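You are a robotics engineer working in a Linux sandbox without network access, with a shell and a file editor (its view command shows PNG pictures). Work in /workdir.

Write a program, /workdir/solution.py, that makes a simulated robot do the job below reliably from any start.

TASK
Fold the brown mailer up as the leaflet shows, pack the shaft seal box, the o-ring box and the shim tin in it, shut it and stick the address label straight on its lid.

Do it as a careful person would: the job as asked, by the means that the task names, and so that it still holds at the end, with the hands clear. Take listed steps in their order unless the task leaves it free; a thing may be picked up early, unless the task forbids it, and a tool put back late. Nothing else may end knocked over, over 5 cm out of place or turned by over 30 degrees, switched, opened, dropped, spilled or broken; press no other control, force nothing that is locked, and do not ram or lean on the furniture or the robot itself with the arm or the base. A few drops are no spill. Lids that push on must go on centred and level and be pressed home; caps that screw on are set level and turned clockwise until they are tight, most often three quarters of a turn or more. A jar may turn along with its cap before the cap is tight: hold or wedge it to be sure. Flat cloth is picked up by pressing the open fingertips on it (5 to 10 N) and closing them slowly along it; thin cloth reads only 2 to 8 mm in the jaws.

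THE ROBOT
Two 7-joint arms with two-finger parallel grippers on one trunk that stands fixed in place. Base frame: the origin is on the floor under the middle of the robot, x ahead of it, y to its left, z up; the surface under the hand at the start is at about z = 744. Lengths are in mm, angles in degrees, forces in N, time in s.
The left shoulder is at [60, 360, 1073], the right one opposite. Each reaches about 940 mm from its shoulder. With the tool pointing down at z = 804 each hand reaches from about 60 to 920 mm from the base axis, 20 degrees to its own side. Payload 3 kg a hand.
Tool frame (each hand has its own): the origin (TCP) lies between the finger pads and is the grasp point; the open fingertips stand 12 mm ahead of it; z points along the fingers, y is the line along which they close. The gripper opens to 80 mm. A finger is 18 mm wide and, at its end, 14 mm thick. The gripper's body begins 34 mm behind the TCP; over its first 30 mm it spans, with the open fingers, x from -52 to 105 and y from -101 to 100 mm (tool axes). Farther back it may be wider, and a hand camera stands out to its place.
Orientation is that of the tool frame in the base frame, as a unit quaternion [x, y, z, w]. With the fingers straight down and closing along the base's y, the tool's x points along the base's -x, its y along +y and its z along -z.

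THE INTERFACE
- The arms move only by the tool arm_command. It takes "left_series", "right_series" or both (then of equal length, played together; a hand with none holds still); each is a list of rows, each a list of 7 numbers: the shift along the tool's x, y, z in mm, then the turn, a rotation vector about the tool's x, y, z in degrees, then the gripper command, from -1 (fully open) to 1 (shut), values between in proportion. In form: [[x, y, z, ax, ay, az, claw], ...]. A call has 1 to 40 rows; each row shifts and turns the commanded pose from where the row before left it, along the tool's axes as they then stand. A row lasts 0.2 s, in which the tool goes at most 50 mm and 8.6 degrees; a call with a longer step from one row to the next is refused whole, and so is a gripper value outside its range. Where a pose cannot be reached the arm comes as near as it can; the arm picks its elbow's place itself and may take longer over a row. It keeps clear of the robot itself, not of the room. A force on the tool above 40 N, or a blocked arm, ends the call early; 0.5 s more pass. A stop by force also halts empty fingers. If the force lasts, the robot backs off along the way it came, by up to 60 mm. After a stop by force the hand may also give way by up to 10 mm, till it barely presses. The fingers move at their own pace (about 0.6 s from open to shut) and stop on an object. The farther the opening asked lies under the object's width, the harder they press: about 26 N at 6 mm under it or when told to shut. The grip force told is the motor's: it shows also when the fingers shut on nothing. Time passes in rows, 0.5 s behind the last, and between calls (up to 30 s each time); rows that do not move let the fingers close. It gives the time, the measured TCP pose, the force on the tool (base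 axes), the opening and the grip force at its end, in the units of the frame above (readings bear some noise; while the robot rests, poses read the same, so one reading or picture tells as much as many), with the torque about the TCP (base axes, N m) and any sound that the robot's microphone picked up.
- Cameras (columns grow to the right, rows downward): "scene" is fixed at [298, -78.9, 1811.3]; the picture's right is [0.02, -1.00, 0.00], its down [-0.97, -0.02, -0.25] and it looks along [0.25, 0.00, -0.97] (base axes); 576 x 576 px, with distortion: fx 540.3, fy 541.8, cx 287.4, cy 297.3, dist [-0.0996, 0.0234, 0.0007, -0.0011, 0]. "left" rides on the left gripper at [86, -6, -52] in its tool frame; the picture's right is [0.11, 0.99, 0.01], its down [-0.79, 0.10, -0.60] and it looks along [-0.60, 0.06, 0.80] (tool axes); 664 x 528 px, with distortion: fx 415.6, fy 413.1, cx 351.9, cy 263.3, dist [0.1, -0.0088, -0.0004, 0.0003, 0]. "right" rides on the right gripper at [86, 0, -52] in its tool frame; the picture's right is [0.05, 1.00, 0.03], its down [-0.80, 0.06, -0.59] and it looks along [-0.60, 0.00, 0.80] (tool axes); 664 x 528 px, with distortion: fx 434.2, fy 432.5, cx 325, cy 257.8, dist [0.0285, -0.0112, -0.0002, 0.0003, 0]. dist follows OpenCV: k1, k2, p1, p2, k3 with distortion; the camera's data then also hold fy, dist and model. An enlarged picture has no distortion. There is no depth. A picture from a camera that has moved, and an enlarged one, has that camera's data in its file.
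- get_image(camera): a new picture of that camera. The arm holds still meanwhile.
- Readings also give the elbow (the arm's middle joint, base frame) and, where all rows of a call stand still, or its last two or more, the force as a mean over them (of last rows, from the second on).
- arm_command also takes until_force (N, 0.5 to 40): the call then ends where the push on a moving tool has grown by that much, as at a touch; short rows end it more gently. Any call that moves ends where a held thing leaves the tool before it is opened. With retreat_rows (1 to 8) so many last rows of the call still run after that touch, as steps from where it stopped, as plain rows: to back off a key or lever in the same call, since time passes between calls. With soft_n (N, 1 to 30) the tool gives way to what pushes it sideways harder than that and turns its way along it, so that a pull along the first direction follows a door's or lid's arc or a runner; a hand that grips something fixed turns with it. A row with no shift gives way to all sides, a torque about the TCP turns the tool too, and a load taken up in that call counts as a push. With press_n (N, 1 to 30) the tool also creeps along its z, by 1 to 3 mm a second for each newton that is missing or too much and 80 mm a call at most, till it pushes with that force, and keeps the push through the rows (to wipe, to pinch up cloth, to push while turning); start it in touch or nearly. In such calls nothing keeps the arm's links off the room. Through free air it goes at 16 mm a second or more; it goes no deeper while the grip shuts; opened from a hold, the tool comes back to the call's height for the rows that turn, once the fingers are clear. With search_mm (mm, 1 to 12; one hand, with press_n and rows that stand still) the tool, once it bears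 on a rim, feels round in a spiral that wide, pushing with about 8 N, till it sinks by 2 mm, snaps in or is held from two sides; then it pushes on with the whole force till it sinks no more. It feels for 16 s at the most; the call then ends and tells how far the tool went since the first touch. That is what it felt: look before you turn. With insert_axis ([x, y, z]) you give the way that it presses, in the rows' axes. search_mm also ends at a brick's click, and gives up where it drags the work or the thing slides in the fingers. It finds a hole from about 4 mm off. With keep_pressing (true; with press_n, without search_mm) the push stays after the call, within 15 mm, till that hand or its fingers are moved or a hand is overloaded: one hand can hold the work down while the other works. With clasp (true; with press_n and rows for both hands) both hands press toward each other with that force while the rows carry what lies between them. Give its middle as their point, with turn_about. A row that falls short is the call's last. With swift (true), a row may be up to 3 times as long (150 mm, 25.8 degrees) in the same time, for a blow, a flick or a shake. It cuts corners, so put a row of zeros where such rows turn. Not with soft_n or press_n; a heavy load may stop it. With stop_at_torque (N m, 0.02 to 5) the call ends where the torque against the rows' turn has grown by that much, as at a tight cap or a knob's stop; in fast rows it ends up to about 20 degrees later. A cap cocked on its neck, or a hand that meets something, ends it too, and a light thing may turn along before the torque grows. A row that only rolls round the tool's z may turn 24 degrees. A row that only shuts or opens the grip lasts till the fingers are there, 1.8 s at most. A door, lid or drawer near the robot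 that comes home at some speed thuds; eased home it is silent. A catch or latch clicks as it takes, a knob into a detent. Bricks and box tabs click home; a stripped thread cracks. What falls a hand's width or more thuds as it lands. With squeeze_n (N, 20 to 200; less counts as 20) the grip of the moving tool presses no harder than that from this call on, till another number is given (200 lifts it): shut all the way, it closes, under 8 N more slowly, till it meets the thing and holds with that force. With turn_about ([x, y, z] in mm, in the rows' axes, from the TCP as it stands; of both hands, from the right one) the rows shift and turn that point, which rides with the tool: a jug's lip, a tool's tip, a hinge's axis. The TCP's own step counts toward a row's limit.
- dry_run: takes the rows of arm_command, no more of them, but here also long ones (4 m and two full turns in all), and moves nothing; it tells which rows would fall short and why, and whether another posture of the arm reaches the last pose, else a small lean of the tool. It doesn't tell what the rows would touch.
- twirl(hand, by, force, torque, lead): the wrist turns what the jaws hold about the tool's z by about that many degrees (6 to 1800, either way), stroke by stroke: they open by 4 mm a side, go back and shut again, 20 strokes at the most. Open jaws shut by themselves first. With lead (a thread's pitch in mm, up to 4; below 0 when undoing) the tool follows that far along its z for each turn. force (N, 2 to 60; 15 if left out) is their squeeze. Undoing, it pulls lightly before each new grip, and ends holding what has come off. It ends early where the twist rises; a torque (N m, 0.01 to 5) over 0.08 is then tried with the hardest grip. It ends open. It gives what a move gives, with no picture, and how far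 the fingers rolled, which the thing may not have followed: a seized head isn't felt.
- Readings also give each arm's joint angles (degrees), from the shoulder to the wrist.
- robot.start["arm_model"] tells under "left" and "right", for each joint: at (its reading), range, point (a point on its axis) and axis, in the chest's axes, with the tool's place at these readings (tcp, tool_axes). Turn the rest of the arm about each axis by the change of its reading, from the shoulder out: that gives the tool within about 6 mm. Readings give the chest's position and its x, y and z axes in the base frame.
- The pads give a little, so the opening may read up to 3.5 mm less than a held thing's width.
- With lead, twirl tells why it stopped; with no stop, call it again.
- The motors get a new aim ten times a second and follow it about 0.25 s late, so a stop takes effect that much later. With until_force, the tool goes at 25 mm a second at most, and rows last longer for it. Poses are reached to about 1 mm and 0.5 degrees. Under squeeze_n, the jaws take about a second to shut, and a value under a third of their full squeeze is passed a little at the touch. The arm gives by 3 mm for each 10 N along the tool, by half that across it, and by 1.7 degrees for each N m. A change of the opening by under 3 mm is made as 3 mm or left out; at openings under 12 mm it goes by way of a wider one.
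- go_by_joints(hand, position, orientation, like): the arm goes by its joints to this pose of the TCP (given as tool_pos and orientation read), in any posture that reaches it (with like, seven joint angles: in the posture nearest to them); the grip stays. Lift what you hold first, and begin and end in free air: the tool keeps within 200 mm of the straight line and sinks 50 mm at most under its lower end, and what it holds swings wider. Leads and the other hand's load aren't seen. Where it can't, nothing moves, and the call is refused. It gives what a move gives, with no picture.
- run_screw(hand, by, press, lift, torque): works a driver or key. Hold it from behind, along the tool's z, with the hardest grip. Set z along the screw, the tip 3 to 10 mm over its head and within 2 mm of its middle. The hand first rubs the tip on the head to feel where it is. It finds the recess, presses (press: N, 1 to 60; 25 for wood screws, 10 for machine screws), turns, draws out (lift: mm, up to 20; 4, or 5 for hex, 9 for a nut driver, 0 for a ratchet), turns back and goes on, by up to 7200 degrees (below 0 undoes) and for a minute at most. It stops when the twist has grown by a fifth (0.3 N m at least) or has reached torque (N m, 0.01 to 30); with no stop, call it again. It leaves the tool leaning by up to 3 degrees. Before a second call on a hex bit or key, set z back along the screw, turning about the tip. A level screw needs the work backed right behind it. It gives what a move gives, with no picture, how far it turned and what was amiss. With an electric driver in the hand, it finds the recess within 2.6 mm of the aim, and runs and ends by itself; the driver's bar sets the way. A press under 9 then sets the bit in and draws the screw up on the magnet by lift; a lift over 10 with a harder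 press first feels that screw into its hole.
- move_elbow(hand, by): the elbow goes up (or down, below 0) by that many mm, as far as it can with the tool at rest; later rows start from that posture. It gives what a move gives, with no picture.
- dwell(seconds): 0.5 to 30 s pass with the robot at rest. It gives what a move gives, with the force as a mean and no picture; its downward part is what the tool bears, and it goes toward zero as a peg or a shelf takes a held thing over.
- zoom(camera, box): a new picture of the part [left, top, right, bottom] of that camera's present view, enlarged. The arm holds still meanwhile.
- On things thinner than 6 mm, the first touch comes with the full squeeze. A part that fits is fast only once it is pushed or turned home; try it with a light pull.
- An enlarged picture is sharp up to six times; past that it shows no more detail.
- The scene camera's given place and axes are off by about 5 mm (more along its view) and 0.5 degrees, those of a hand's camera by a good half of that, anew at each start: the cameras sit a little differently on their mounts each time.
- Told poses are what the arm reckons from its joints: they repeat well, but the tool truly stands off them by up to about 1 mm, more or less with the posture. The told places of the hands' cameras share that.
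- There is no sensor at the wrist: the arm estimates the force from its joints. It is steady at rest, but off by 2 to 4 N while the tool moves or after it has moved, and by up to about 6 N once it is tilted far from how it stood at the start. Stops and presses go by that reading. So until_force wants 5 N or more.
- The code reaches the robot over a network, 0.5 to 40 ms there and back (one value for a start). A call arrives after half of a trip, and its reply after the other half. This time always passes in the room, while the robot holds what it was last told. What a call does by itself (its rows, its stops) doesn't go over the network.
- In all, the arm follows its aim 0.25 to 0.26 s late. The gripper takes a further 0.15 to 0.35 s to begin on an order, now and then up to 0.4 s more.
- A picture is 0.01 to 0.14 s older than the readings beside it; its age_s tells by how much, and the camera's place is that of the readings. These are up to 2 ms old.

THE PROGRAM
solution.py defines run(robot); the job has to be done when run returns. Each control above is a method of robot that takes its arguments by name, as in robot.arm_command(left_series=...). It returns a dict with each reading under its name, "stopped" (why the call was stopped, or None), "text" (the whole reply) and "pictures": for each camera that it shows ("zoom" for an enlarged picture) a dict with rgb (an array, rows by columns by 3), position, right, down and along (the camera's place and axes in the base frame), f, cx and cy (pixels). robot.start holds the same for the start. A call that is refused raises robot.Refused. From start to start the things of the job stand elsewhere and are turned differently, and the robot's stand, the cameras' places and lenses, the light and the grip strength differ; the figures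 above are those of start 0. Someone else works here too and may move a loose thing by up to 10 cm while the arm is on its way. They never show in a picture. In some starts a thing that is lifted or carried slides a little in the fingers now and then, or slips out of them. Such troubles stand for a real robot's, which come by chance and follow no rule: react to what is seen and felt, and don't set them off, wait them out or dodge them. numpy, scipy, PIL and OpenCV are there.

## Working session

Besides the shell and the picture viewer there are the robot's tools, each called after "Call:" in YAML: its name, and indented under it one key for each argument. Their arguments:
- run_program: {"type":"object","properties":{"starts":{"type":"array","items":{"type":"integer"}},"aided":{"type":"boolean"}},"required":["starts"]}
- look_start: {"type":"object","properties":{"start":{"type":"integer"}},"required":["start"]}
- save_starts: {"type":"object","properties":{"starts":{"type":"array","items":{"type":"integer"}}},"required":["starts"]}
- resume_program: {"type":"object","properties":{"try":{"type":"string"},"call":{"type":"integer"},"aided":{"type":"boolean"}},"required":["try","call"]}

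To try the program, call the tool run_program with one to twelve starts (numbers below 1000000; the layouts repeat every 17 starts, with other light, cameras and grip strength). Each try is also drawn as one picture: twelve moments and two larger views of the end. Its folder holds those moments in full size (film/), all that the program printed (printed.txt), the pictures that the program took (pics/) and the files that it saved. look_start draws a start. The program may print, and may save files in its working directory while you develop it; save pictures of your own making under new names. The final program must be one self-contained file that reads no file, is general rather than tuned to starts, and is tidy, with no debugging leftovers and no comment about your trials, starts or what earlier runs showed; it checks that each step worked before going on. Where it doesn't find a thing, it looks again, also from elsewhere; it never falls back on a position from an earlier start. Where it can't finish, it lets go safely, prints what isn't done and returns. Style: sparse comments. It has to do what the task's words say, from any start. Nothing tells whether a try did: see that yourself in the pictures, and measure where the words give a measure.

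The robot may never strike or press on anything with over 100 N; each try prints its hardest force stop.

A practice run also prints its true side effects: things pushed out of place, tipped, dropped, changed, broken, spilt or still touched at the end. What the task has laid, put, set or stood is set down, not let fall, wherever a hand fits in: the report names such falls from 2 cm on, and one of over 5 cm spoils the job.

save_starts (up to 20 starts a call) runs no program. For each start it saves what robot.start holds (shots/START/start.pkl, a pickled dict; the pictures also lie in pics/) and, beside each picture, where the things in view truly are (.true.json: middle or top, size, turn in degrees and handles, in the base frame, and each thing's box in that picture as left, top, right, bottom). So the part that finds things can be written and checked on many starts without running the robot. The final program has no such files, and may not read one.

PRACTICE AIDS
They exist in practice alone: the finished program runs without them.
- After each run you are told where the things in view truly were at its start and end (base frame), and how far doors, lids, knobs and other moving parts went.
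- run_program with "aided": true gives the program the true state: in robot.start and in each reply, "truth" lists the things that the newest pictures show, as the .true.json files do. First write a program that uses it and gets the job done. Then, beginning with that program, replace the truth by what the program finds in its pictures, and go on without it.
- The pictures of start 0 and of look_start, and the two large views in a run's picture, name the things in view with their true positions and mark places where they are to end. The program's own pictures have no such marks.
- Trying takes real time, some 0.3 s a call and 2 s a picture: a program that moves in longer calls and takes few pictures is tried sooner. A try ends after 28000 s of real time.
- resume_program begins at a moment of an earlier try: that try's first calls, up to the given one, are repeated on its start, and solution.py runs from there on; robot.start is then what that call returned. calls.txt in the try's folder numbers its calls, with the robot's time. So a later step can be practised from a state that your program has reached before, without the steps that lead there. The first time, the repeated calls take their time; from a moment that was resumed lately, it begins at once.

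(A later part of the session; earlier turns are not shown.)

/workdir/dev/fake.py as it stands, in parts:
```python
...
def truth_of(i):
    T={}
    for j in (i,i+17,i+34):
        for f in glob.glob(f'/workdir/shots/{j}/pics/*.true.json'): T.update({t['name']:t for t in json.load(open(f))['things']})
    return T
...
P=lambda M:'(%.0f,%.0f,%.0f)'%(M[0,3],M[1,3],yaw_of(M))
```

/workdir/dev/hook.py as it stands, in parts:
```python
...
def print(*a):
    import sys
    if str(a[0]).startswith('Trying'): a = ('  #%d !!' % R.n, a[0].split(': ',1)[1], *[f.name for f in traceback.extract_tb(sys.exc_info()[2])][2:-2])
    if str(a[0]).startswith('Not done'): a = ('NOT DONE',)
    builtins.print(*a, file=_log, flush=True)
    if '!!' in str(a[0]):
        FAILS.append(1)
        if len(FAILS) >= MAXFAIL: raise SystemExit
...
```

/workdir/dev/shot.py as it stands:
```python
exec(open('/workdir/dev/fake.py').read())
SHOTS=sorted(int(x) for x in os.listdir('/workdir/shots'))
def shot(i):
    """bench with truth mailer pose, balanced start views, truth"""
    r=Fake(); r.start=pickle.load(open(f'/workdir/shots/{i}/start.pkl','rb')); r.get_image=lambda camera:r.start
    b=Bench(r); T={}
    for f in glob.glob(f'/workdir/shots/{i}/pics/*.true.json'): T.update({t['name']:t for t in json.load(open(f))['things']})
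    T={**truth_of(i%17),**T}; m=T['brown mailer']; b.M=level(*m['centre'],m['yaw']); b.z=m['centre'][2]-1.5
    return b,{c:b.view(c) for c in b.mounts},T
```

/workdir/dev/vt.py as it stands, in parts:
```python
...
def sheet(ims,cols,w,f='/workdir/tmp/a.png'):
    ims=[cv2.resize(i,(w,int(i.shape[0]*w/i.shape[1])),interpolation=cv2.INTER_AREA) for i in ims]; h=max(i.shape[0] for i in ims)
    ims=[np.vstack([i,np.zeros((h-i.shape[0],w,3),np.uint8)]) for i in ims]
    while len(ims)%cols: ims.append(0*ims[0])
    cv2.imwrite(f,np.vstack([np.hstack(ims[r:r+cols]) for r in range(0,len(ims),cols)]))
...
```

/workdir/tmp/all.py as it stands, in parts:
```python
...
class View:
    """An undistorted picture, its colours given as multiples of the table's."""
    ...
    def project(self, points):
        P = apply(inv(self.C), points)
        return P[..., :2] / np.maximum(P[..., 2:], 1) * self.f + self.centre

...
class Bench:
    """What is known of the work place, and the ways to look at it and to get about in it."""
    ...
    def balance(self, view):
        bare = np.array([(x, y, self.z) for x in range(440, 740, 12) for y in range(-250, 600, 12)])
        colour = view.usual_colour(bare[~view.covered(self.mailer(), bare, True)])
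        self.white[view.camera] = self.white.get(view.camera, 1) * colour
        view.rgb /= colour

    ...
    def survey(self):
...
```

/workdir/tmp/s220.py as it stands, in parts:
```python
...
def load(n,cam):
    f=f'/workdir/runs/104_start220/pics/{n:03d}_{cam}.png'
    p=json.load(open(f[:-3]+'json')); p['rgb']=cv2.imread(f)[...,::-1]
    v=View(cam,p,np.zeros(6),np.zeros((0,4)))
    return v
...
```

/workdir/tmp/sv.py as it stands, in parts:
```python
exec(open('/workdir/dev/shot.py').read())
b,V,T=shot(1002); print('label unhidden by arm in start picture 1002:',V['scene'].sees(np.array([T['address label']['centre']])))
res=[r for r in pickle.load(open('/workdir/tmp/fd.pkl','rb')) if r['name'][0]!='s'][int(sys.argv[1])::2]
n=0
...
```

```bash
cd /workdir && cat > tmp/sv2.py <<'EOF'
exec(open('/workdir/dev/shot.py').read())
b,V,T=shot(1002); ims=[]
for r in pickle.load(open('/workdir/tmp/fd.pkl','rb')):
    if r['name'] not in ('103_start207','102_start190','090_start126','101_start161','095_start139','090_start122'): continue
    T=truth_of(r['st']%17)
    b=Bench(b.robot); b.z=r['M'][2,3]-1.5
    wide=View('scene',r['p'],np.zeros(6),r['balls']); b.balance(wide)
    b.overview=lambda:wide; b.calibrate=lambda w:None; b.peer=lambda *a:wide; b.stand_back=lambda:None; b.travel=lambda *a:None; b.tour=lambda:[]
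    try: b.survey()
    except Trouble as e: print(r['name'],e)
    im=np.clip(wide.rgb*130,0,255).astype(np.uint8)[...,::-1].copy()
    for p,c in zip(b.parts,((255,0,255),(0,255,0),(255,255,0))):
        u=wide.project(np.array(T[p.name]['centre'])); cv2.drawMarker(im,(int(u[0]),int(u[1])),c,0,14,2)
        if p.T is not None: u=wide.project(p.T[:3,3]); cv2.circle(im,(int(u[0]),int(u[1])),22,c,2)
    cv2.putText(im,r['name'],(5,30),0,1,(0,255,255),2); ims.append(im)
    f=f"/workdir/runs/{r['name']}/state_1.pkl"
    print(r['name'],[None if p.T is None else P(p.T) for p in b.parts],[T[p.name]['centre'][:2] for p in b.parts])
sheet(ims,3,520)
EOF
OMP_NUM_THREADS=1 python3 tmp/sv2.py; for r in 102_start190 095_start139 090_start122; do echo $r; grep -n -i "tin\|o-ring" runs/$r/log.txt | head -4 | cut -c1-220; done
```

```text
103_start207 the shaft seal box is not found
103_start207 [None, None, None] [[350.0, 300.0], [480.0, 341.0], [562.0, 287.0]]
102_start190 ['(350,300,35)', '(553,281,18)', '(663,238,0)'] [[350.0, 300.0], [480.0, 341.0], [562.0, 287.0]]
101_start161 the o-ring box is not found
101_start161 ['(571,452,62)', None, None] [[556.0, 434.0], [361.0, 470.0], [445.0, 505.0]]
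095_start139 ['(368,311,36)', '(499,355,2)', '(463,646,-0)'] [[350.0, 300.0], [480.0, 341.0], [562.0, 287.0]]
090_start126 the shim tin is not found
090_start126 ['(424,514,67)', '(594,412,22)', None] [[426.0, 507.0], [595.0, 405.0], [422.0, 332.0]]
090_start122 ['(362,319,28)', '(570,303,18)', '(682,254,0)'] [[350.0, 300.0], [480.0, 341.0], [562.0, 287.0]]
102_start190
5:  #64 aside o-ring box (561,280,18) -> (560,500,18)
19:  #229 !! the shim tin is not gripped take clear_for make_room
20:  #243 aside shim tin (735,282,0) -> (700,540,0)
095_start139
3:  #53 find o-ring box True err (2,3,-1,0) size (-3,-4,-1)
5:  #53 find shim tin True err (-116,346,-1,0) size (-4,-4,-1)
23:  #221 aside o-ring box (479,341,1) -> (600,500,1)
54:  #550 !! the o-ring box is not gripped
090_start122
3:  #49 find o-ring box True err (1,-2,1,0) size (-5,-1,-0)
7:  #58 aside o-ring box (561,282,18) -> (560,500,18)
22:  #225 aside shim tin (674,238,0) -> (700,540,0)
```

View /workdir/tmp/a.png

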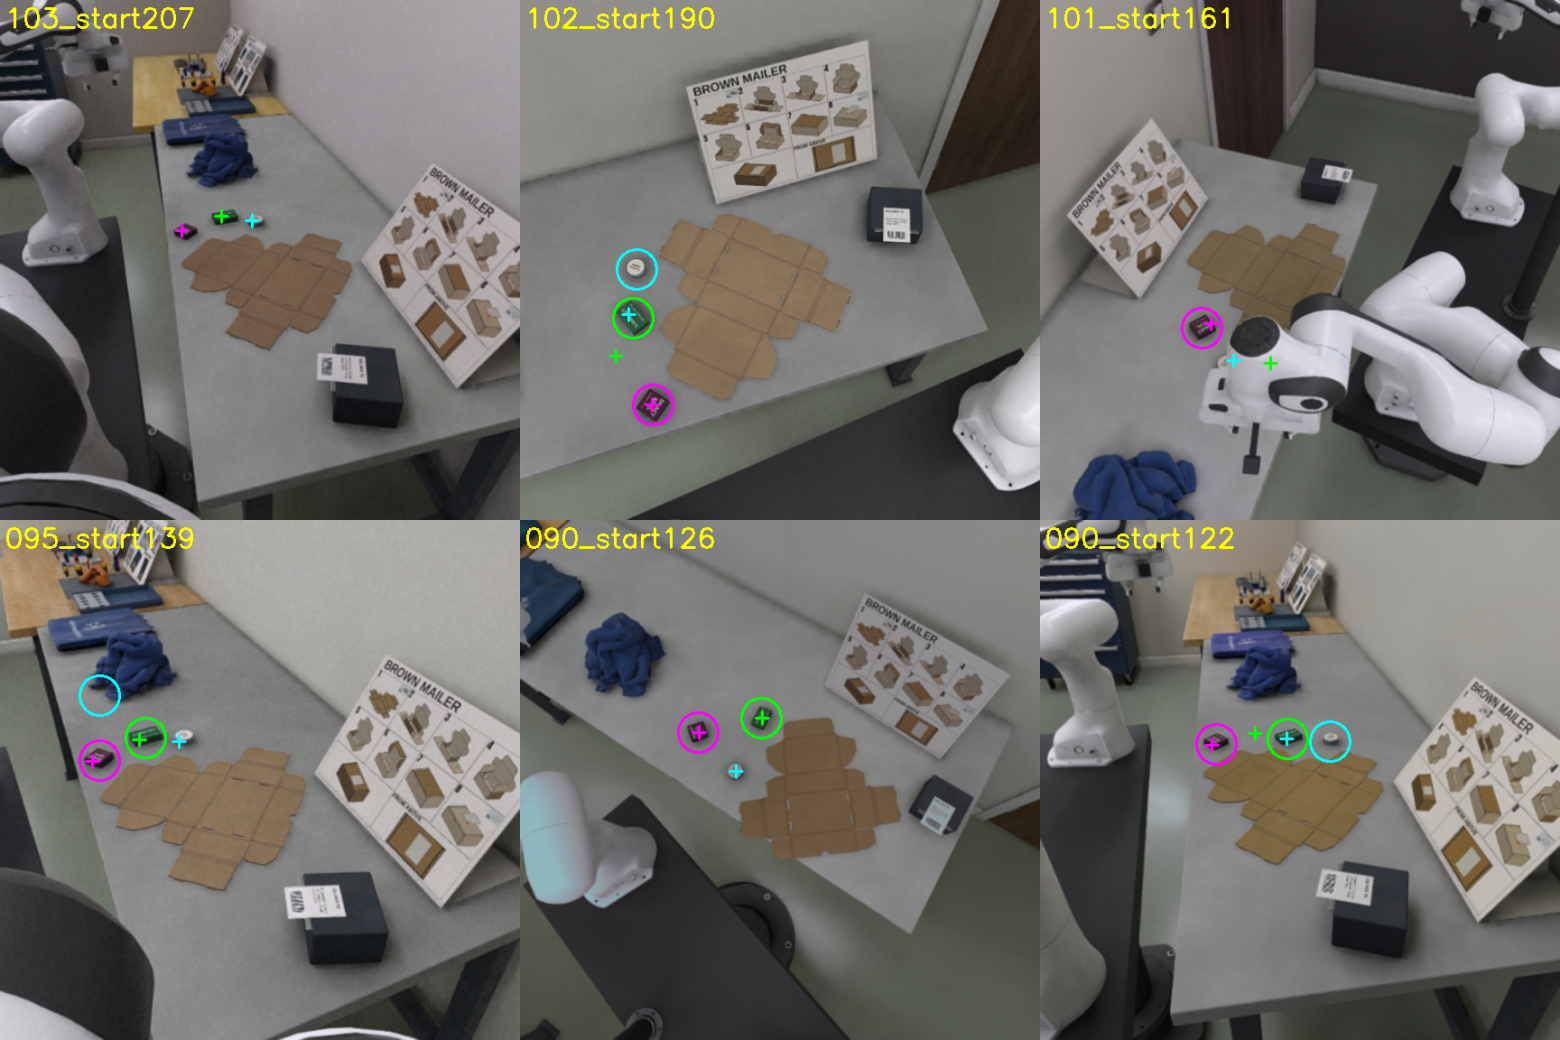

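Call:
run_program:
  starts: [220,4036,4037,4038,4039,4040,4041,4042,4043,4044,4045,4046]
  aided: false

```text
start 220: the program ran to its end; ended at 954 s after 623 calls; force stops 0; side effects: none; picture: runs/105_start220/film.png
truly, at the start (base frame, mm): brown mailer middle [581.0, 110.0, 742.0], turned -67.0 degrees; shaft seal box middle [753.0, 467.0, 750.0], turned 95.0 degrees; brown mailer inside top [585.0, 112.0, 743.0], turned -67.0 degrees; o-ring box middle [635.0, 385.0, 748.0], turned 128.0 degrees; shim tin middle [528.0, 385.0, 749.0], turned -80.0 degrees; address label middle [738.0, -91.0, 815.0], turned -117.0 degrees; brown mailer left inner wall middle [507.0, 289.0, 742.0], turned to 0.0 degrees (shut 90.0, open 0.0); brown mailer left wall top middle [520.0, 258.0, 742.0], turned to 0.0 degrees (shut 90.0, open 0.0); brown mailer left outer wall middle [533.0, 225.0, 742.0], turned to -0.0 degrees (shut 90.0, open 0.0); brown mailer left front ear middle [454.0, 183.0, 742.0], turned to -0.0 degrees (shut 90.0, open 0.0); brown mailer left back ear middle [619.0, 252.0, 742.0], turned to 0.0 degrees (shut 90.0, open 0.0); brown mailer right front ear middle [544.0, -32.0, 742.0], turned to -0.0 degrees (shut 90.0, open 0.0); brown mailer front wall middle [498.0, 75.0, 742.0], turned to 0.0 degrees (shut 90.0, open 0.0); brown mailer left lid wing middle [707.0, 277.0, 742.0], turned to 0.0 degrees (shut 90.0, open 0.0); brown mailer right outer wall middle [630.0, -5.0, 742.0], turned to -0.0 degrees (shut 90.0, open 0.0); brown mailer right wall top middle [643.0, -38.0, 742.0], turned to 0.0 degrees (shut 90.0, open 0.0)
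truly, at the end (base frame, mm): brown mailer middle [528.0, 187.0, 742.0], turned -122.0 degrees; address label middle [518.0, 171.0, 804.0], turned -123.0 degrees; brown mailer left wall top middle [576.0, 263.0, 805.0], turned to 80.5 degrees (shut 90.0, open 0.0); brown mailer left lid wing middle [572.0, 256.0, 779.0], turned to 89.1 degrees (shut 90.0, open 0.0); brown mailer left outer wall middle [578.0, 266.0, 773.0], turned to 89.6 degrees (shut 90.0, open 0.0); brown mailer right wall top middle [479.0, 111.0, 805.0], turned to 80.7 degrees (shut 90.0, open 0.0); brown mailer left inner wall middle [574.0, 260.0, 775.0], turned to 98.8 degrees (shut 90.0, open 0.0); brown mailer lid middle [528.0, 187.0, 802.0], turned to 91.1 degrees (shut 90.0, open 0.0); brown mailer front wall middle [478.0, 219.0, 773.0], turned to 89.2 degrees (shut 90.0, open 0.0); brown mailer right outer wall middle [478.0, 108.0, 773.0], turned to 89.6 degrees (shut 90.0, open 0.0); brown mailer tuck flap middle [480.0, 217.0, 772.0], turned to 88.5 degrees (shut 90.0, open 0.0); brown mailer right lid wing middle [484.0, 118.0, 779.0], turned to 90.9 degrees (shut 90.0, open 0.0); brown mailer right inner wall middle [481.0, 114.0, 775.0], turned to 98.6 degrees (shut 90.0, open 0.0); label feeder middle [774.0, -109.0, 778.0], turned -117.0 degrees; brown mailer back wall middle [577.0, 156.0, 773.0], turned to 91.2 degrees (shut 90.0, open 0.0)
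truly, parts that move: brown mailer left inner wall turns from 90 (shut) to 0 (open) degrees: 0 at the start, -0.1 to 110.6 on the way, 98.8 at the end; brown mailer left wall top turns from 90 (shut) to 0 (open) degrees: 0 at the start, 0 to 98.2 on the way, 80.5 at the end; brown mailer left outer wall turns from 90 (shut) to 0 (open) degrees: -0 at the start, -0 to 90.4 on the way, 89.6 at the end; brown mailer left front ear turns from 90 (shut) to 0 (open) degrees: -0 at the start, -0 to 154.9 on the way, 89.5 at the end; brown mailer left back ear turns from 90 (shut) to 0 (open) degrees: 0 at the start, -29.5 to 154.3 on the way, 89.5 at the end; brown mailer right front ear turns from 90 (shut) to 0 (open) degrees: -0 at the start, -0 to 151.8 on the way, 89.5 at the end; brown mailer front wall turns from 90 (shut) to 0 (open) degrees: 0 at the start, 0 to 127.6 on the way, 89.2 at the end; brown mailer left lid wing turns from 90 (shut) to 0 (open) degrees: 0 at the start, 0 to 154.3 on the way, 89.1 at the end
Trying to pack the shim tin: the shim tin is not gripped

start 4036: the program ran to its end; ended at 918 s after 622 calls; force stops 0; side effects: none; picture: runs/105_start4036/film.png
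truly, at the start (base frame, mm): brown mailer middle [514.0, 74.0, 741.0], turned -38.0 degrees; shaft seal box middle [426.0, 507.0, 748.0], turned 66.0 degrees; brown mailer inside top [516.0, 77.0, 743.0], turned -38.0 degrees; o-ring box middle [595.0, 405.0, 749.0], turned 22.0 degrees; shim tin middle [422.0, 332.0, 749.0], turned -151.0 degrees; address label middle [715.0, -159.0, 815.0], turned -78.0 degrees; brown mailer right front ear middle [550.0, -68.0, 741.0], turned to -0.0 degrees (shut 90.0, open 0.0); brown mailer front wall middle [458.0, 3.0, 741.0], turned to 0.0 degrees (shut 90.0, open 0.0); brown mailer right outer wall middle [612.0, -3.0, 741.0], turned to -0.0 degrees (shut 90.0, open 0.0); brown mailer right wall top middle [640.0, -25.0, 741.0], turned to 0.0 degrees (shut 90.0, open 0.0); brown mailer left lid wing middle [542.0, 281.0, 741.0], turned to 0.0 degrees (shut 90.0, open 0.0); brown mailer left back ear middle [478.0, 216.0, 741.0], turned to 0.0 degrees (shut 90.0, open 0.0); brown mailer left inner wall middle [361.0, 194.0, 741.0], turned to 0.0 degrees (shut 90.0, open 0.0); brown mailer left front ear middle [367.0, 76.0, 741.0], turned to -0.0 degrees (shut 90.0, open 0.0); brown mailer right inner wall middle [667.0, -46.0, 741.0], turned to 0.0 degrees (shut 90.0, open 0.0); brown mailer left wall top middle [388.0, 173.0, 741.0], turned to 0.0 degrees (shut 90.0, open 0.0)
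truly, at the end (base frame, mm): brown mailer middle [497.0, 132.0, 741.0], turned -121.0 degrees; address label middle [484.0, 115.0, 804.0], turned -121.0 degrees; brown mailer left wall top middle [543.0, 209.0, 805.0], turned to 81.7 degrees (shut 90.0, open 0.0); brown mailer left front ear middle [514.0, 226.0, 772.0], turned to 89.5 degrees (shut 90.0, open 0.0); brown mailer right wall top middle [451.0, 54.0, 805.0], turned to 81.8 degrees (shut 90.0, open 0.0); brown mailer left lid wing middle [539.0, 202.0, 779.0], turned to 89.1 degrees (shut 90.0, open 0.0); brown mailer left outer wall middle [545.0, 212.0, 773.0], turned to 89.6 degrees (shut 90.0, open 0.0); brown mailer left inner wall middle [541.0, 206.0, 774.0], turned to 97.6 degrees (shut 90.0, open 0.0); brown mailer right outer wall middle [449.0, 51.0, 773.0], turned to 89.6 degrees (shut 90.0, open 0.0); brown mailer right lid wing middle [456.0, 61.0, 779.0], turned to 91.3 degrees (shut 90.0, open 0.0); brown mailer right inner wall middle [453.0, 57.0, 774.0], turned to 97.5 degrees (shut 90.0, open 0.0); brown mailer lid middle [497.0, 132.0, 802.0], turned to 91.1 degrees (shut 90.0, open 0.0); brown mailer front wall middle [446.0, 162.0, 773.0], turned to 89.2 degrees (shut 90.0, open 0.0); brown mailer tuck flap middle [448.0, 160.0, 772.0], turned to 88.5 degrees (shut 90.0, open 0.0); label feeder middle [754.0, -151.0, 777.0], turned -78.0 degrees; brown mailer back wall middle [547.0, 102.0, 773.0], turned to 91.2 degrees (shut 90.0, open 0.0)
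truly, parts that move: brown mailer right front ear turns from 90 (shut) to 0 (open) degrees: -0 at the start, -0 to 150.1 on the way, 89.5 at the end; brown mailer front wall turns from 90 (shut) to 0 (open) degrees: 0 at the start, 0 to 127.5 on the way, 89.2 at the end; brown mailer right outer wall turns from 90 (shut) to 0 (open) degrees: -0 at the start, -1 to 90.4 on the way, 89.6 at the end; brown mailer right wall top turns from 90 (shut) to 0 (open) degrees: 0 at the start, 0 to 97.9 on the way, 81.8 at the end; brown mailer left lid wing turns from 90 (shut) to 0 (open) degrees: 0 at the start, -0.5 to 154.4 on the way, 89.1 at the end; brown mailer left back ear turns from 90 (shut) to 0 (open) degrees: 0 at the start, -27.9 to 154.8 on the way, 89.5 at the end; brown mailer left inner wall turns from 90 (shut) to 0 (open) degrees: 0 at the start, 0 to 109.2 on the way, 97.6 at the end; brown mailer left front ear turns from 90 (shut) to 0 (open) degrees: -0 at the start, -0 to 152.8 on the way, 89.5 at the end

start 4037: the program ran to its end; ended at 978 s after 655 calls; force stops 0; side effects: none; picture: runs/105_start4037/film.png
truly, at the start (base frame, mm): brown mailer middle [427.0, 191.0, 745.0], turned -91.0 degrees; shaft seal box middle [556.0, 434.0, 752.0], turned 62.0 degrees; brown mailer inside top [431.0, 191.0, 746.0], turned -91.0 degrees; o-ring box middle [361.0, 470.0, 751.0], turned 55.0 degrees; shim tin middle [445.0, 505.0, 752.0], turned -96.0 degrees; address label middle [456.0, -200.0, 818.0], turned -78.0 degrees; brown mailer right back ear middle [515.0, 74.0, 745.0], turned to 0.0 degrees (shut 90.0, open 0.0); brown mailer right wall top middle [425.0, 31.0, 745.0], turned to 0.0 degrees (shut 90.0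, open 0.0); brown mailer right outer wall middle [425.0, 66.0, 745.0], turned to -0.0 degrees (shut 90.0, open 0.0); brown mailer right inner wall middle [425.0, -4.0, 745.0], turned to 0.0 degrees (shut 90.0, open 0.0); brown mailer right lid wing middle [606.0, 83.0, 745.0], turned to 0.0 degrees (shut 90.0, open 0.0); brown mailer right front ear middle [336.0, 75.0, 745.0], turned to -0.0 degrees (shut 90.0, open 0.0); brown mailer back wall middle [517.0, 190.0, 745.0], turned to -0.0 degrees (shut 90.0, open 0.0); brown mailer left inner wall middle [428.0, 385.0, 745.0], turned to 0.0 degrees (shut 90.0, open 0.0); brown mailer lid middle [606.0, 189.0, 745.0], turned to -0.0 degrees (shut 90.0, open 0.0); label feeder middle [496.0, -191.0, 781.0], turned -78.0 degrees
truly, at the end (base frame, mm): brown mailer middle [529.0, 36.0, 745.0], turned -106.0 degrees; address label middle [523.0, 18.0, 807.0], turned -106.0 degrees; label feeder middle [496.0, -191.0, 781.0], turned -78.0 degrees; brown mailer left wall top middle [553.0, 123.0, 808.0], turned to 81.0 degrees (shut 90.0, open 0.0); brown mailer right wall top middle [504.0, -51.0, 808.0], turned to 78.0 degrees (shut 90.0, open 0.0); brown mailer left outer wall middle [554.0, 126.0, 776.0], turned to 89.6 degrees (shut 90.0, open 0.0); brown mailer left lid wing middle [552.0, 115.0, 782.0], turned to 89.1 degrees (shut 90.0, open 0.0); brown mailer left inner wall middle [552.0, 119.0, 778.0], turned to 98.3 degrees (shut 90.0, open 0.0); brown mailer right outer wall middle [504.0, -54.0, 776.0], turned to 89.7 degrees (shut 90.0, open 0.0); brown mailer right lid wing middle [507.0, -43.0, 782.0], turned to 90.8 degrees (shut 90.0, open 0.0); brown mailer right inner wall middle [506.0, -47.0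, 778.0], turned to 101.2 degrees (shut 90.0, open 0.0); brown mailer lid middle [529.0, 36.0, 805.0], turned to 91.3 degrees (shut 90.0, open 0.0); brown mailer front wall middle [472.0, 52.0, 776.0], turned to 89.4 degrees (shut 90.0, open 0.0); brown mailer tuck flap middle [475.0, 51.0, 775.0], turned to 88.3 degrees (shut 90.0, open 0.0); brown mailer back wall middle [585.0, 20.0, 776.0], turned to 91.0 degrees (shut 90.0, open 0.0); mailer leaflet middle [873.0, 226.0, 876.0], turned -84.0 degrees
truly, parts that move: brown mailer right back ear turns from 90 (shut) to 0 (open) degrees: 0 at the start, -31 to 146.5 on the way, 89.5 at the end; brown mailer right wall top turns from 90 (shut) to 0 (open) degrees: 0 at the start, 0 to 82.5 on the way, 78 at the end; brown mailer right outer wall turns from 90 (shut) to 0 (open) degrees: -0 at the start, -0 to 90.4 on the way, 89.7 at the end; brown mailer right inner wall turns from 90 (shut) to 0 (open) degrees: 0 at the start, 0 to 110.7 on the way, 101.2 at the end; brown mailer right lid wing turns from 90 (shut) to 0 (open) degrees: 0 at the start, 0 to 154 on the way, 90.8 at the end; brown mailer right front ear turns from 90 (shut) to 0 (open) degrees: -0 at the start, -0 to 153.3 on the way, 89.5 at the end; brown mailer back wall turns from 90 (shut) to 0 (open) degrees: -0 at the start, -0 to 149 on the way, 91 at the end; brown mailer left inner wall turns from 90 (shut) to 0 (open) degrees: 0 at the start, 0 to 109 on the way, 98.3 at the end
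Trying to raise the front wall: the o-ring box is not gripped

start 4038: the program ran to its end; ended at 1075 s after 715 calls; force stops 1, the hardest at 48 N; side effects: none; picture: runs/105_start4038/film.png
truly, at the start (base frame, mm): brown mailer middle [428.0, 21.0, 747.0], turned -133.0 degrees; shaft seal box middle [662.0, 98.0, 755.0], turned -39.0 degrees; brown mailer inside top [431.0, 19.0, 749.0], turned -133.0 degrees; o-ring box middle [685.0, 197.0, 754.0], turned 125.0 degrees; shim tin middle [495.0, 338.0, 754.0], turned -146.0 degrees; address label middle [561.0, -312.0, 821.0], turned -131.0 degrees; label feeder middle [592.0, -338.0, 783.0], turned -131.0 degrees; brown mailer tuck flap middle [623.0, -158.0, 747.0], turned to -0.0 degrees (shut 90.0, open 0.0); brown mailer right lid wing middle [489.0, -178.0, 747.0], turned to 0.0 degrees (shut 90.0, open 0.0); brown mailer lid middle [560.0, -100.0, 747.0], turned to -0.0 degrees (shut 90.0, open 0.0); brown mailer right back ear middle [415.0, -124.0, 747.0], turned to 0.0 degrees (shut 90.0, open 0.0); brown mailer back wall middle [495.0, -40.0, 747.0], turned to -0.0 degrees (shut 90.0, open 0.0); brown mailer left lid wing middle [632.0, -23.0, 747.0], turned to 0.0 degrees (shut 90.0, open 0.0); mailer leaflet middle [870.0, -139.0, 878.0], turned -103.0 degrees; brown mailer left inner wall middle [559.0, 164.0, 747.0], turned to 0.0 degrees (shut 90.0, open 0.0); brown mailer left back ear middle [572.0, 46.0, 747.0], turned to 0.0 degrees (shut 90.0, open 0.0)
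truly, at the end (base frame, mm): brown mailer middle [530.0, 38.0, 747.0], turned -106.0 degrees; address label middle [525.0, 18.0, 810.0], turned -106.0 degrees; label feeder middle [592.0, -338.0, 783.0], turned -131.0 degrees; brown mailer left wall top middle [555.0, 124.0, 811.0], turned to 82.4 degrees (shut 90.0, open 0.0); brown mailer right wall top middle [505.0, -49.0, 811.0], turned to 80.8 degrees (shut 90.0, open 0.0); brown mailer left outer wall middle [556.0, 128.0, 779.0], turned to 89.6 degrees (shut 90.0, open 0.0); brown mailer left lid wing middle [554.0, 116.0, 784.0], turned to 89.6 degrees (shut 90.0, open 0.0); brown mailer left inner wall middle [554.0, 121.0, 780.0], turned to 96.9 degrees (shut 90.0, open 0.0); brown mailer right outer wall middle [504.0, -52.0, 779.0], turned to 89.6 degrees (shut 90.0, open 0.0); brown mailer right lid wing middle [508.0, -42.0, 784.0], turned to 89.1 degrees (shut 90.0, open 0.0); brown mailer right inner wall middle [506.0, -45.0, 780.0], turned to 98.4 degrees (shut 90.0, open 0.0); brown mailer lid middle [531.0, 38.0, 808.0], turned to 91.5 degrees (shut 90.0, open 0.0); brown mailer front wall middle [473.0, 54.0, 778.0], turned to 89.4 degrees (shut 90.0, open 0.0); brown mailer tuck flap middle [476.0, 53.0, 777.0], turned to 88.1 degrees (shut 90.0, open 0.0); brown mailer back wall middle [586.0, 22.0, 779.0], turned to 90.8 degrees (shut 90.0, open 0.0); mailer leaflet middle [870.0, -139.0, 878.0], turned -103.0 degrees
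truly, parts that move: brown mailer tuck flap turns from 90 (shut) to 0 (open) degrees: -0 at the start, -0 to 133.7 on the way, 88.1 at the end; brown mailer right lid wing turns from 90 (shut) to 0 (open) degrees: 0 at the start, 0 to 148.7 on the way, 89.1 at the end; brown mailer lid turns from 90 (shut) to 0 (open) degrees: -0 at the start, -116.6 to 91.5 on the way, 91.5 at the end; brown mailer right back ear turns from 90 (shut) to 0 (open) degrees: 0 at the start, -30.8 to 151.5 on the way, 89.5 at the end; brown mailer back wall turns from 90 (shut) to 0 (open) degrees: -0 at the start, -0 to 148.9 on the way, 90.8 at the end; brown mailer left lid wing turns from 90 (shut) to 0 (open) degrees: 0 at the start, -0.2 to 153.7 on the way, 89.6 at the end; brown mailer left inner wall turns from 90 (shut) to 0 (open) degrees: 0 at the start, 0 to 109.6 on the way, 96.9 at the end; brown mailer left back ear turns from 90 (shut) to 0 (open) degrees: 0 at the start, -30.8 to 153.6 on the way, 89.5 at the end
Trying to raise the front wall: the shaft seal box is not gripped

start 4039: the program ran to its end; ended at 934 s after 635 calls; force stops 0; side effects: none; picture: runs/105_start4039/film.png
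truly, at the start (base frame, mm): brown mailer middle [544.0, -34.0, 748.0], turned -107.0 degrees; shaft seal box middle [747.0, 170.0, 756.0], turned 139.0 degrees; brown mailer inside top [548.0, -35.0, 750.0], turned -107.0 degrees; o-ring box middle [519.0, 348.0, 756.0], turned 135.0 degrees; shim tin middle [700.0, 289.0, 756.0], turned 71.0 degrees; address label middle [570.0, -322.0, 822.0], turned -106.0 degrees; brown mailer right back ear middle [595.0, -171.0, 748.0], turned to 0.0 degrees (shut 90.0, open 0.0); brown mailer right lid wing middle [685.0, -188.0, 748.0], turned to 0.0 degrees (shut 90.0, open 0.0); label feeder middle [609.0, -333.0, 784.0], turned -106.0 degrees; brown mailer back wall middle [631.0, -61.0, 748.0], turned to -0.0 degrees (shut 90.0, open 0.0); brown mailer right outer wall middle [507.0, -153.0, 748.0], turned to -0.0 degrees (shut 90.0, open 0.0); brown mailer lid middle [716.0, -87.0, 748.0], turned to -0.0 degrees (shut 90.0, open 0.0); brown mailer right wall top middle [497.0, -186.0, 748.0], turned to 0.0 degrees (shut 90.0, open 0.0); brown mailer right inner wall middle [486.0, -219.0, 748.0], turned to 0.0 degrees (shut 90.0, open 0.0); brown mailer tuck flap middle [797.0, -113.0, 748.0], turned to -0.0 degrees (shut 90.0, open 0.0); brown mailer right front ear middle [424.0, -118.0, 748.0], turned to -0.0 degrees (shut 90.0, open 0.0)
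truly, at the end (base frame, mm): brown mailer middle [523.0, 9.0, 748.0], turned -106.0 degrees; address label middle [517.0, -10.0, 811.0], turned -106.0 degrees; label feeder middle [609.0, -333.0, 784.0], turned -106.0 degrees; brown mailer left wall top middle [547.0, 96.0, 812.0], turned to 80.6 degrees (shut 90.0, open 0.0); brown mailer right wall top middle [498.0, -78.0, 812.0], turned to 81.0 degrees (shut 90.0, open 0.0); brown mailer left outer wall middle [548.0, 99.0, 780.0], turned to 89.6 degrees (shut 90.0, open 0.0); brown mailer left lid wing middle [546.0, 88.0, 786.0], turned to 89.5 degrees (shut 90.0, open 0.0); brown mailer left inner wall middle [546.0, 92.0, 781.0], turned to 98.7 degrees (shut 90.0, open 0.0); brown mailer right outer wall middle [497.0, -81.0, 780.0], turned to 89.6 degrees (shut 90.0, open 0.0); brown mailer right lid wing middle [501.0, -70.0, 786.0], turned to 89.1 degrees (shut 90.0, open 0.0); brown mailer right inner wall middle [499.0, -74.0, 781.0], turned to 98.2 degrees (shut 90.0, open 0.0); brown mailer lid middle [523.0, 9.0, 809.0], turned to 91.3 degrees (shut 90.0, open 0.0); brown mailer front wall middle [466.0, 25.0, 780.0], turned to 89.4 degrees (shut 90.0, open 0.0); brown mailer tuck flap middle [468.0, 24.0, 779.0], turned to 88.3 degrees (shut 90.0, open 0.0); brown mailer back wall middle [579.0, -7.0, 780.0], turned to 91.0 degrees (shut 90.0, open 0.0)
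truly, parts that move: brown mailer right back ear turns from 90 (shut) to 0 (open) degrees: 0 at the start, -34.4 to 149.6 on the way, 89.5 at the end; brown mailer right lid wing turns from 90 (shut) to 0 (open) degrees: 0 at the start, 0 to 145.7 on the way, 89.1 at the end; brown mailer back wall turns from 90 (shut) to 0 (open) degrees: -0 at the start, -0 to 149.8 on the way, 91 at the end; brown mailer right outer wall turns from 90 (shut) to 0 (open) degrees: -0 at the start, -0.2 to 90.4 on the way, 89.6 at the end; brown mailer lid turns from 90 (shut) to 0 (open) degrees: -0 at the start, -114.9 to 91.4 on the way, 91.3 at the end; brown mailer right wall top turns from 90 (shut) to 0 (open) degrees: 0 at the start, -0.1 to 94 on the way, 81 at the end; brown mailer right inner wall turns from 90 (shut) to 0 (open) degrees: 0 at the start, 0 to 105.3 on the way, 98.2 at the end; brown mailer tuck flap turns from 90 (shut) to 0 (open) degrees: -0 at the start, -0.5 to 134.6 on the way, 88.3 at the end

start 4040: the program ran to its end; ended at 937 s after 620 calls; force stops 1, the hardest at 43 N; side effects: none; picture: runs/105_start4040/film.png
truly, at the start (base frame, mm): brown mailer middle [562.0, -6.0, 743.0], turned -120.0 degrees; shaft seal box middle [830.0, 296.0, 750.0], turned 180.0 degrees; brown mailer inside top [566.0, -8.0, 744.0], turned -120.0 degrees; o-ring box middle [757.0, 395.0, 750.0], turned -178.0 degrees; shim tin middle [783.0, 175.0, 749.0], turned -115.0 degrees; address label middle [566.0, -310.0, 816.0], turned -92.0 degrees; brown mailer right outer wall middle [499.0, -114.0, 743.0], turned to -0.0 degrees (shut 90.0, open 0.0); brown mailer right wall top middle [481.0, -144.0, 743.0], turned to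 0.0 degrees (shut 90.0, open 0.0); brown mailer right inner wall middle [464.0, -173.0, 743.0], turned to 0.0 degrees (shut 90.0, open 0.0); brown mailer right back ear middle [580.0, -151.0, 743.0], turned to 0.0 degrees (shut 90.0, open 0.0); brown mailer right front ear middle [426.0, -61.0, 743.0], turned to -0.0 degrees (shut 90.0, open 0.0); brown mailer back wall middle [640.0, -52.0, 743.0], turned to -0.0 degrees (shut 90.0, open 0.0); brown mailer front wall middle [484.0, 40.0, 743.0], turned to 0.0 degrees (shut 90.0, open 0.0); label feeder middle [606.0, -312.0, 779.0], turned -92.0 degrees; brown mailer right lid wing middle [664.0, -188.0, 743.0], turned to 0.0 degrees (shut 90.0, open 0.0); brown mailer lid middle [717.0, -97.0, 743.0], turned to -0.0 degrees (shut 90.0, open 0.0)
truly, at the end (base frame, mm): brown mailer middle [526.0, 9.0, 743.0], turned -106.0 degrees; address label middle [519.0, -10.0, 805.0], turned -106.0 degrees; label feeder middle [606.0, -312.0, 779.0], turned -92.0 degrees; brown mailer left wall top middle [550.0, 95.0, 806.0], turned to 81.5 degrees (shut 90.0, open 0.0); brown mailer right wall top middle [501.0, -78.0, 806.0], turned to 80.7 degrees (shut 90.0, open 0.0); brown mailer left outer wall middle [551.0, 99.0, 775.0], turned to 89.6 degrees (shut 90.0, open 0.0); brown mailer left lid wing middle [549.0, 87.0, 780.0], turned to 90.1 degrees (shut 90.0, open 0.0); brown mailer left inner wall middle [549.0, 92.0, 776.0], turned to 97.7 degrees (shut 90.0, open 0.0); brown mailer right outer wall middle [500.0, -81.0, 775.0], turned to 89.6 degrees (shut 90.0, open 0.0); brown mailer right lid wing middle [504.0, -71.0, 780.0], turned to 89.1 degrees (shut 90.0, open 0.0); brown mailer right inner wall middle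 [502.0, -74.0, 776.0], turned to 98.6 degrees (shut 90.0, open 0.0); brown mailer lid middle [526.0, 9.0, 803.0], turned to 91.3 degrees (shut 90.0, open 0.0); brown mailer front wall middle [468.0, 25.0, 774.0], turned to 89.4 degrees (shut 90.0, open 0.0); brown mailer tuck flap middle [471.0, 24.0, 773.0], turned to 88.3 degrees (shut 90.0, open 0.0); brown mailer back wall middle [582.0, -7.0, 774.0], turned to 91.0 degrees (shut 90.0, open 0.0)
truly, parts that move: brown mailer right outer wall turns from 90 (shut) to 0 (open) degrees: -0 at the start, -0 to 90.4 on the way, 89.6 at the end; brown mailer right wall top turns from 90 (shut) to 0 (open) degrees: 0 at the start, 0 to 97.6 on the way, 80.7 at the end; brown mailer right inner wall turns from 90 (shut) to 0 (open) degrees: 0 at the start, 0 to 108.3 on the way, 98.6 at the end; brown mailer right back ear turns from 90 (shut) to 0 (open) degrees: 0 at the start, -27.9 to 150.5 on the way, 89.5 at the end; brown mailer right front ear turns from 90 (shut) to 0 (open) degrees: -0 at the start, -0 to 151 on the way, 89.5 at the end; brown mailer back wall turns from 90 (shut) to 0 (open) degrees: -0 at the start, -0.1 to 148.2 on the way, 91 at the end; brown mailer front wall turns from 90 (shut) to 0 (open) degrees: 0 at the start, 0 to 127.8 on the way, 89.4 at the end; brown mailer right lid wing turns from 90 (shut) to 0 (open) degrees: 0 at the start, 0 to 146.8 on the way, 89.1 at the end
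Trying to raise the front wall: the shim tin is not gripped

start 4041: the program ran to its end; ended at 983 s after 647 calls; force stops 1, the hardest at 40 N; side effects: none; picture: runs/105_start4041/film.png
truly, at the start (base frame, mm): brown mailer middle [430.0, -71.0, 734.0], turned -106.0 degrees; shaft seal box middle [740.0, 35.0, 741.0], turned 50.0 degrees; brown mailer inside top [434.0, -72.0, 735.0], turned -106.0 degrees; o-ring box middle [686.0, 101.0, 741.0], turned -1.0 degrees; shim tin middle [547.0, 313.0, 741.0], turned -61.0 degrees; address label middle [523.0, -415.0, 807.0], turned -83.0 degrees; brown mailer right back ear middle [485.0, -207.0, 734.0], turned to 0.0 degrees (shut 90.0, open 0.0); brown mailer right lid wing middle [575.0, -221.0, 734.0], turned to 0.0 degrees (shut 90.0, open 0.0); brown mailer back wall middle [517.0, -95.0, 734.0], turned to -0.0 degrees (shut 90.0, open 0.0); brown mailer right outer wall middle [396.0, -191.0, 734.0], turned to -0.0 degrees (shut 90.0, open 0.0); brown mailer lid middle [603.0, -119.0, 734.0], turned to -0.0 degrees (shut 90.0, open 0.0); brown mailer right wall top middle [387.0, -225.0, 734.0], turned to 0.0 degrees (shut 90.0, open 0.0); brown mailer right inner wall middle [378.0, -258.0, 734.0], turned to 0.0 degrees (shut 90.0, open 0.0); label feeder middle [563.0, -410.0, 770.0], turned -83.0 degrees; brown mailer tuck flap middle [685.0, -142.0, 734.0], turned to -0.0 degrees (shut 90.0, open 0.0); brown mailer right front ear middle [313.0, -159.0, 734.0], turned to -0.0 degrees (shut 90.0, open 0.0)
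truly, at the end (base frame, mm): brown mailer middle [496.0, 42.0, 734.0], turned -121.0 degrees; address label middle [486.0, 26.0, 796.0], turned -121.0 degrees; brown mailer left wall top middle [543.0, 119.0, 797.0], turned to 86.2 degrees (shut 90.0, open 0.0); label feeder middle [563.0, -410.0, 770.0], turned -83.0 degrees; brown mailer left front ear middle [515.0, 136.0, 764.0], turned to 89.5 degrees (shut 90.0, open 0.0); brown mailer right wall top middle [449.0, -35.0, 797.0], turned to 79.9 degrees (shut 90.0, open 0.0); brown mailer left lid wing middle [539.0, 112.0, 771.0], turned to 89.4 degrees (shut 90.0, open 0.0); brown mailer left outer wall middle [545.0, 122.0, 766.0], turned to 89.6 degrees (shut 90.0, open 0.0); brown mailer left inner wall middle [541.0, 115.0, 766.0], turned to 93.1 degrees (shut 90.0, open 0.0); brown mailer right outer wall middle [447.0, -38.0, 766.0], turned to 89.6 degrees (shut 90.0, open 0.0); brown mailer lid middle [496.0, 41.0, 794.0], turned to 91.2 degrees (shut 90.0, open 0.0); brown mailer right lid wing middle [454.0, -29.0, 771.0], turned to 89.1 degrees (shut 90.0, open 0.0); brown mailer front wall middle [445.0, 73.0, 765.0], turned to 89.3 degrees (shut 90.0, open 0.0); brown mailer right inner wall middle [451.0, -32.0, 767.0], turned to 99.4 degrees (shut 90.0, open 0.0); brown mailer tuck flap middle [448.0, 71.0, 764.0], turned to 88.4 degrees (shut 90.0, open 0.0); brown mailer back wall middle [546.0, 11.0, 765.0], turned to 91.1 degrees (shut 90.0, open 0.0)
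truly, parts that move: brown mailer right back ear turns from 90 (shut) to 0 (open) degrees: 0 at the start, -32.5 to 149.7 on the way, 89.5 at the end; brown mailer right lid wing turns from 90 (shut) to 0 (open) degrees: 0 at the start, 0 to 151.4 on the way, 89.1 at the end; brown mailer back wall turns from 90 (shut) to 0 (open) degrees: -0 at the start, -0 to 149.3 on the way, 91.1 at the end; brown mailer right outer wall turns from 90 (shut) to 0 (open) degrees: -0 at the start, -0 to 90.4 on the way, 89.6 at the end; brown mailer lid turns from 90 (shut) to 0 (open) degrees: -0 at the start, -115.3 to 91.3 on the way, 91.2 at the end; brown mailer right wall top turns from 90 (shut) to 0 (open) degrees: 0 at the start, 0 to 95.4 on the way, 79.9 at the end; brown mailer right inner wall turns from 90 (shut) to 0 (open) degrees: 0 at the start, 0 to 110.4 on the way, 99.4 at the end; brown mailer tuck flap turns from 90 (shut) to 0 (open) degrees: -0 at the start, -0.5 to 133.1 on the way, 88.4 at the end

start 4042: the program ran to its end; ended at 967 s after 643 calls; force stops 0; side effects: none; picture: runs/105_start4042/film.png
truly, at the start (base frame, mm): brown mailer middle [561.0, -79.0, 739.0], turned -61.0 degrees; shaft seal box middle [776.0, 191.0, 747.0], turned -49.0 degrees; brown mailer inside top [565.0, -78.0, 741.0], turned -61.0 degrees; o-ring box middle [508.0, 230.0, 746.0], turned -28.0 degrees; shim tin middle [658.0, 246.0, 746.0], turned 53.0 degrees; address label middle [679.0, -348.0, 813.0], turned -109.0 degrees; brown mailer left inner wall middle [467.0, 90.0, 739.0], turned to 0.0 degrees (shut 90.0, open 0.0); brown mailer left wall top middle [484.0, 60.0, 739.0], turned to 0.0 degrees (shut 90.0, open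 0.0); brown mailer left back ear middle [583.0, 65.0, 739.0], turned to 0.0 degrees (shut 90.0, open 0.0); brown mailer left outer wall middle [501.0, 30.0, 739.0], turned to -0.0 degrees (shut 90.0, open 0.0); brown mailer right wall top middle [639.0, -219.0, 739.0], turned to 0.0 degrees (shut 90.0, open 0.0); brown mailer left lid wing middle [668.0, 100.0, 739.0], turned to 0.0 degrees (shut 90.0, open 0.0); brown mailer right inner wall middle [656.0, -249.0, 739.0], turned to 0.0 degrees (shut 90.0, open 0.0); brown mailer right outer wall middle [622.0, -189.0, 739.0], turned to -0.0 degrees (shut 90.0, open 0.0); label feeder middle [718.0, -361.0, 775.0], turned -109.0 degrees; brown mailer right back ear middle [696.0, -138.0, 739.0], turned to 0.0 degrees (shut 90.0, open 0.0)
truly, at the end (base frame, mm): brown mailer middle [526.0, 41.0, 739.0], turned -106.0 degrees; address label middle [520.0, 21.0, 802.0], turned -106.0 degrees; brown mailer left wall top middle [551.0, 128.0, 803.0], turned to 81.2 degrees (shut 90.0, open 0.0); brown mailer right wall top middle [501.0, -45.0, 803.0], turned to 82.7 degrees (shut 90.0, open 0.0); brown mailer left front ear middle [519.0, 137.0, 770.0], turned to 89.5 degrees (shut 90.0, open 0.0); brown mailer left outer wall middle [552.0, 131.0, 771.0], turned to 89.6 degrees (shut 90.0, open 0.0); brown mailer left lid wing middle [550.0, 120.0, 777.0], turned to 89.4 degrees (shut 90.0, open 0.0); brown mailer left inner wall middle [550.0, 124.0, 772.0], turned to 98.0 degrees (shut 90.0, open 0.0); brown mailer right outer wall middle [500.0, -49.0, 771.0], turned to 89.6 degrees (shut 90.0, open 0.0); brown mailer right lid wing middle [504.0, -38.0, 777.0], turned to 89.1 degrees (shut 90.0, open 0.0);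 brown mailer right inner wall middle [502.0, -42.0, 772.0], turned to 96.6 degrees (shut 90.0, open 0.0); brown mailer right front ear middle [469.0, -36.0, 770.0], turned to 89.5 degrees (shut 90.0, open 0.0); label feeder middle [718.0, -361.0, 775.0], turned -109.0 degrees; brown mailer lid middle [527.0, 41.0, 800.0], turned to 91.1 degrees (shut 90.0, open 0.0); brown mailer front wall middle [469.0, 58.0, 771.0], turned to 89.2 degrees (shut 90.0, open 0.0); brown mailer tuck flap middle [472.0, 57.0, 770.0], turned to 88.5 degrees (shut 90.0, open 0.0)
truly, parts that move: brown mailer left inner wall turns from 90 (shut) to 0 (open) degrees: 0 at the start, 0 to 110.2 on the way, 98 at the end; brown mailer left wall top turns from 90 (shut) to 0 (open) degrees: 0 at the start, -0.2 to 99.4 on the way, 81.2 at the end; brown mailer left back ear turns from 90 (shut) to 0 (open) degrees: 0 at the start, -35.8 to 155 on the way, 89.5 at the end; brown mailer left outer wall turns from 90 (shut) to 0 (open) degrees: -0 at the start, -0.4 to 90.4 on the way, 89.6 at the end; brown mailer right wall top turns from 90 (shut) to 0 (open) degrees: 0 at the start, 0 to 97.4 on the way, 82.7 at the end; brown mailer left lid wing turns from 90 (shut) to 0 (open) degrees: 0 at the start, -0.4 to 155.2 on the way, 89.4 at the end; brown mailer right inner wall turns from 90 (shut) to 0 (open) degrees: 0 at the start, 0 to 108.9 on the way, 96.6 at the end; brown mailer right outer wall turns from 90 (shut) to 0 (open) degrees: -0 at the start, -0.1 to 90.4 on the way, 89.6 at the end
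Trying to fold and lock the right side: the shim tin slipped out

start 4043: the program ran to its end; ended at 967 s after 640 calls; force stops 0; side effects: none; picture: runs/105_start4043/film.png
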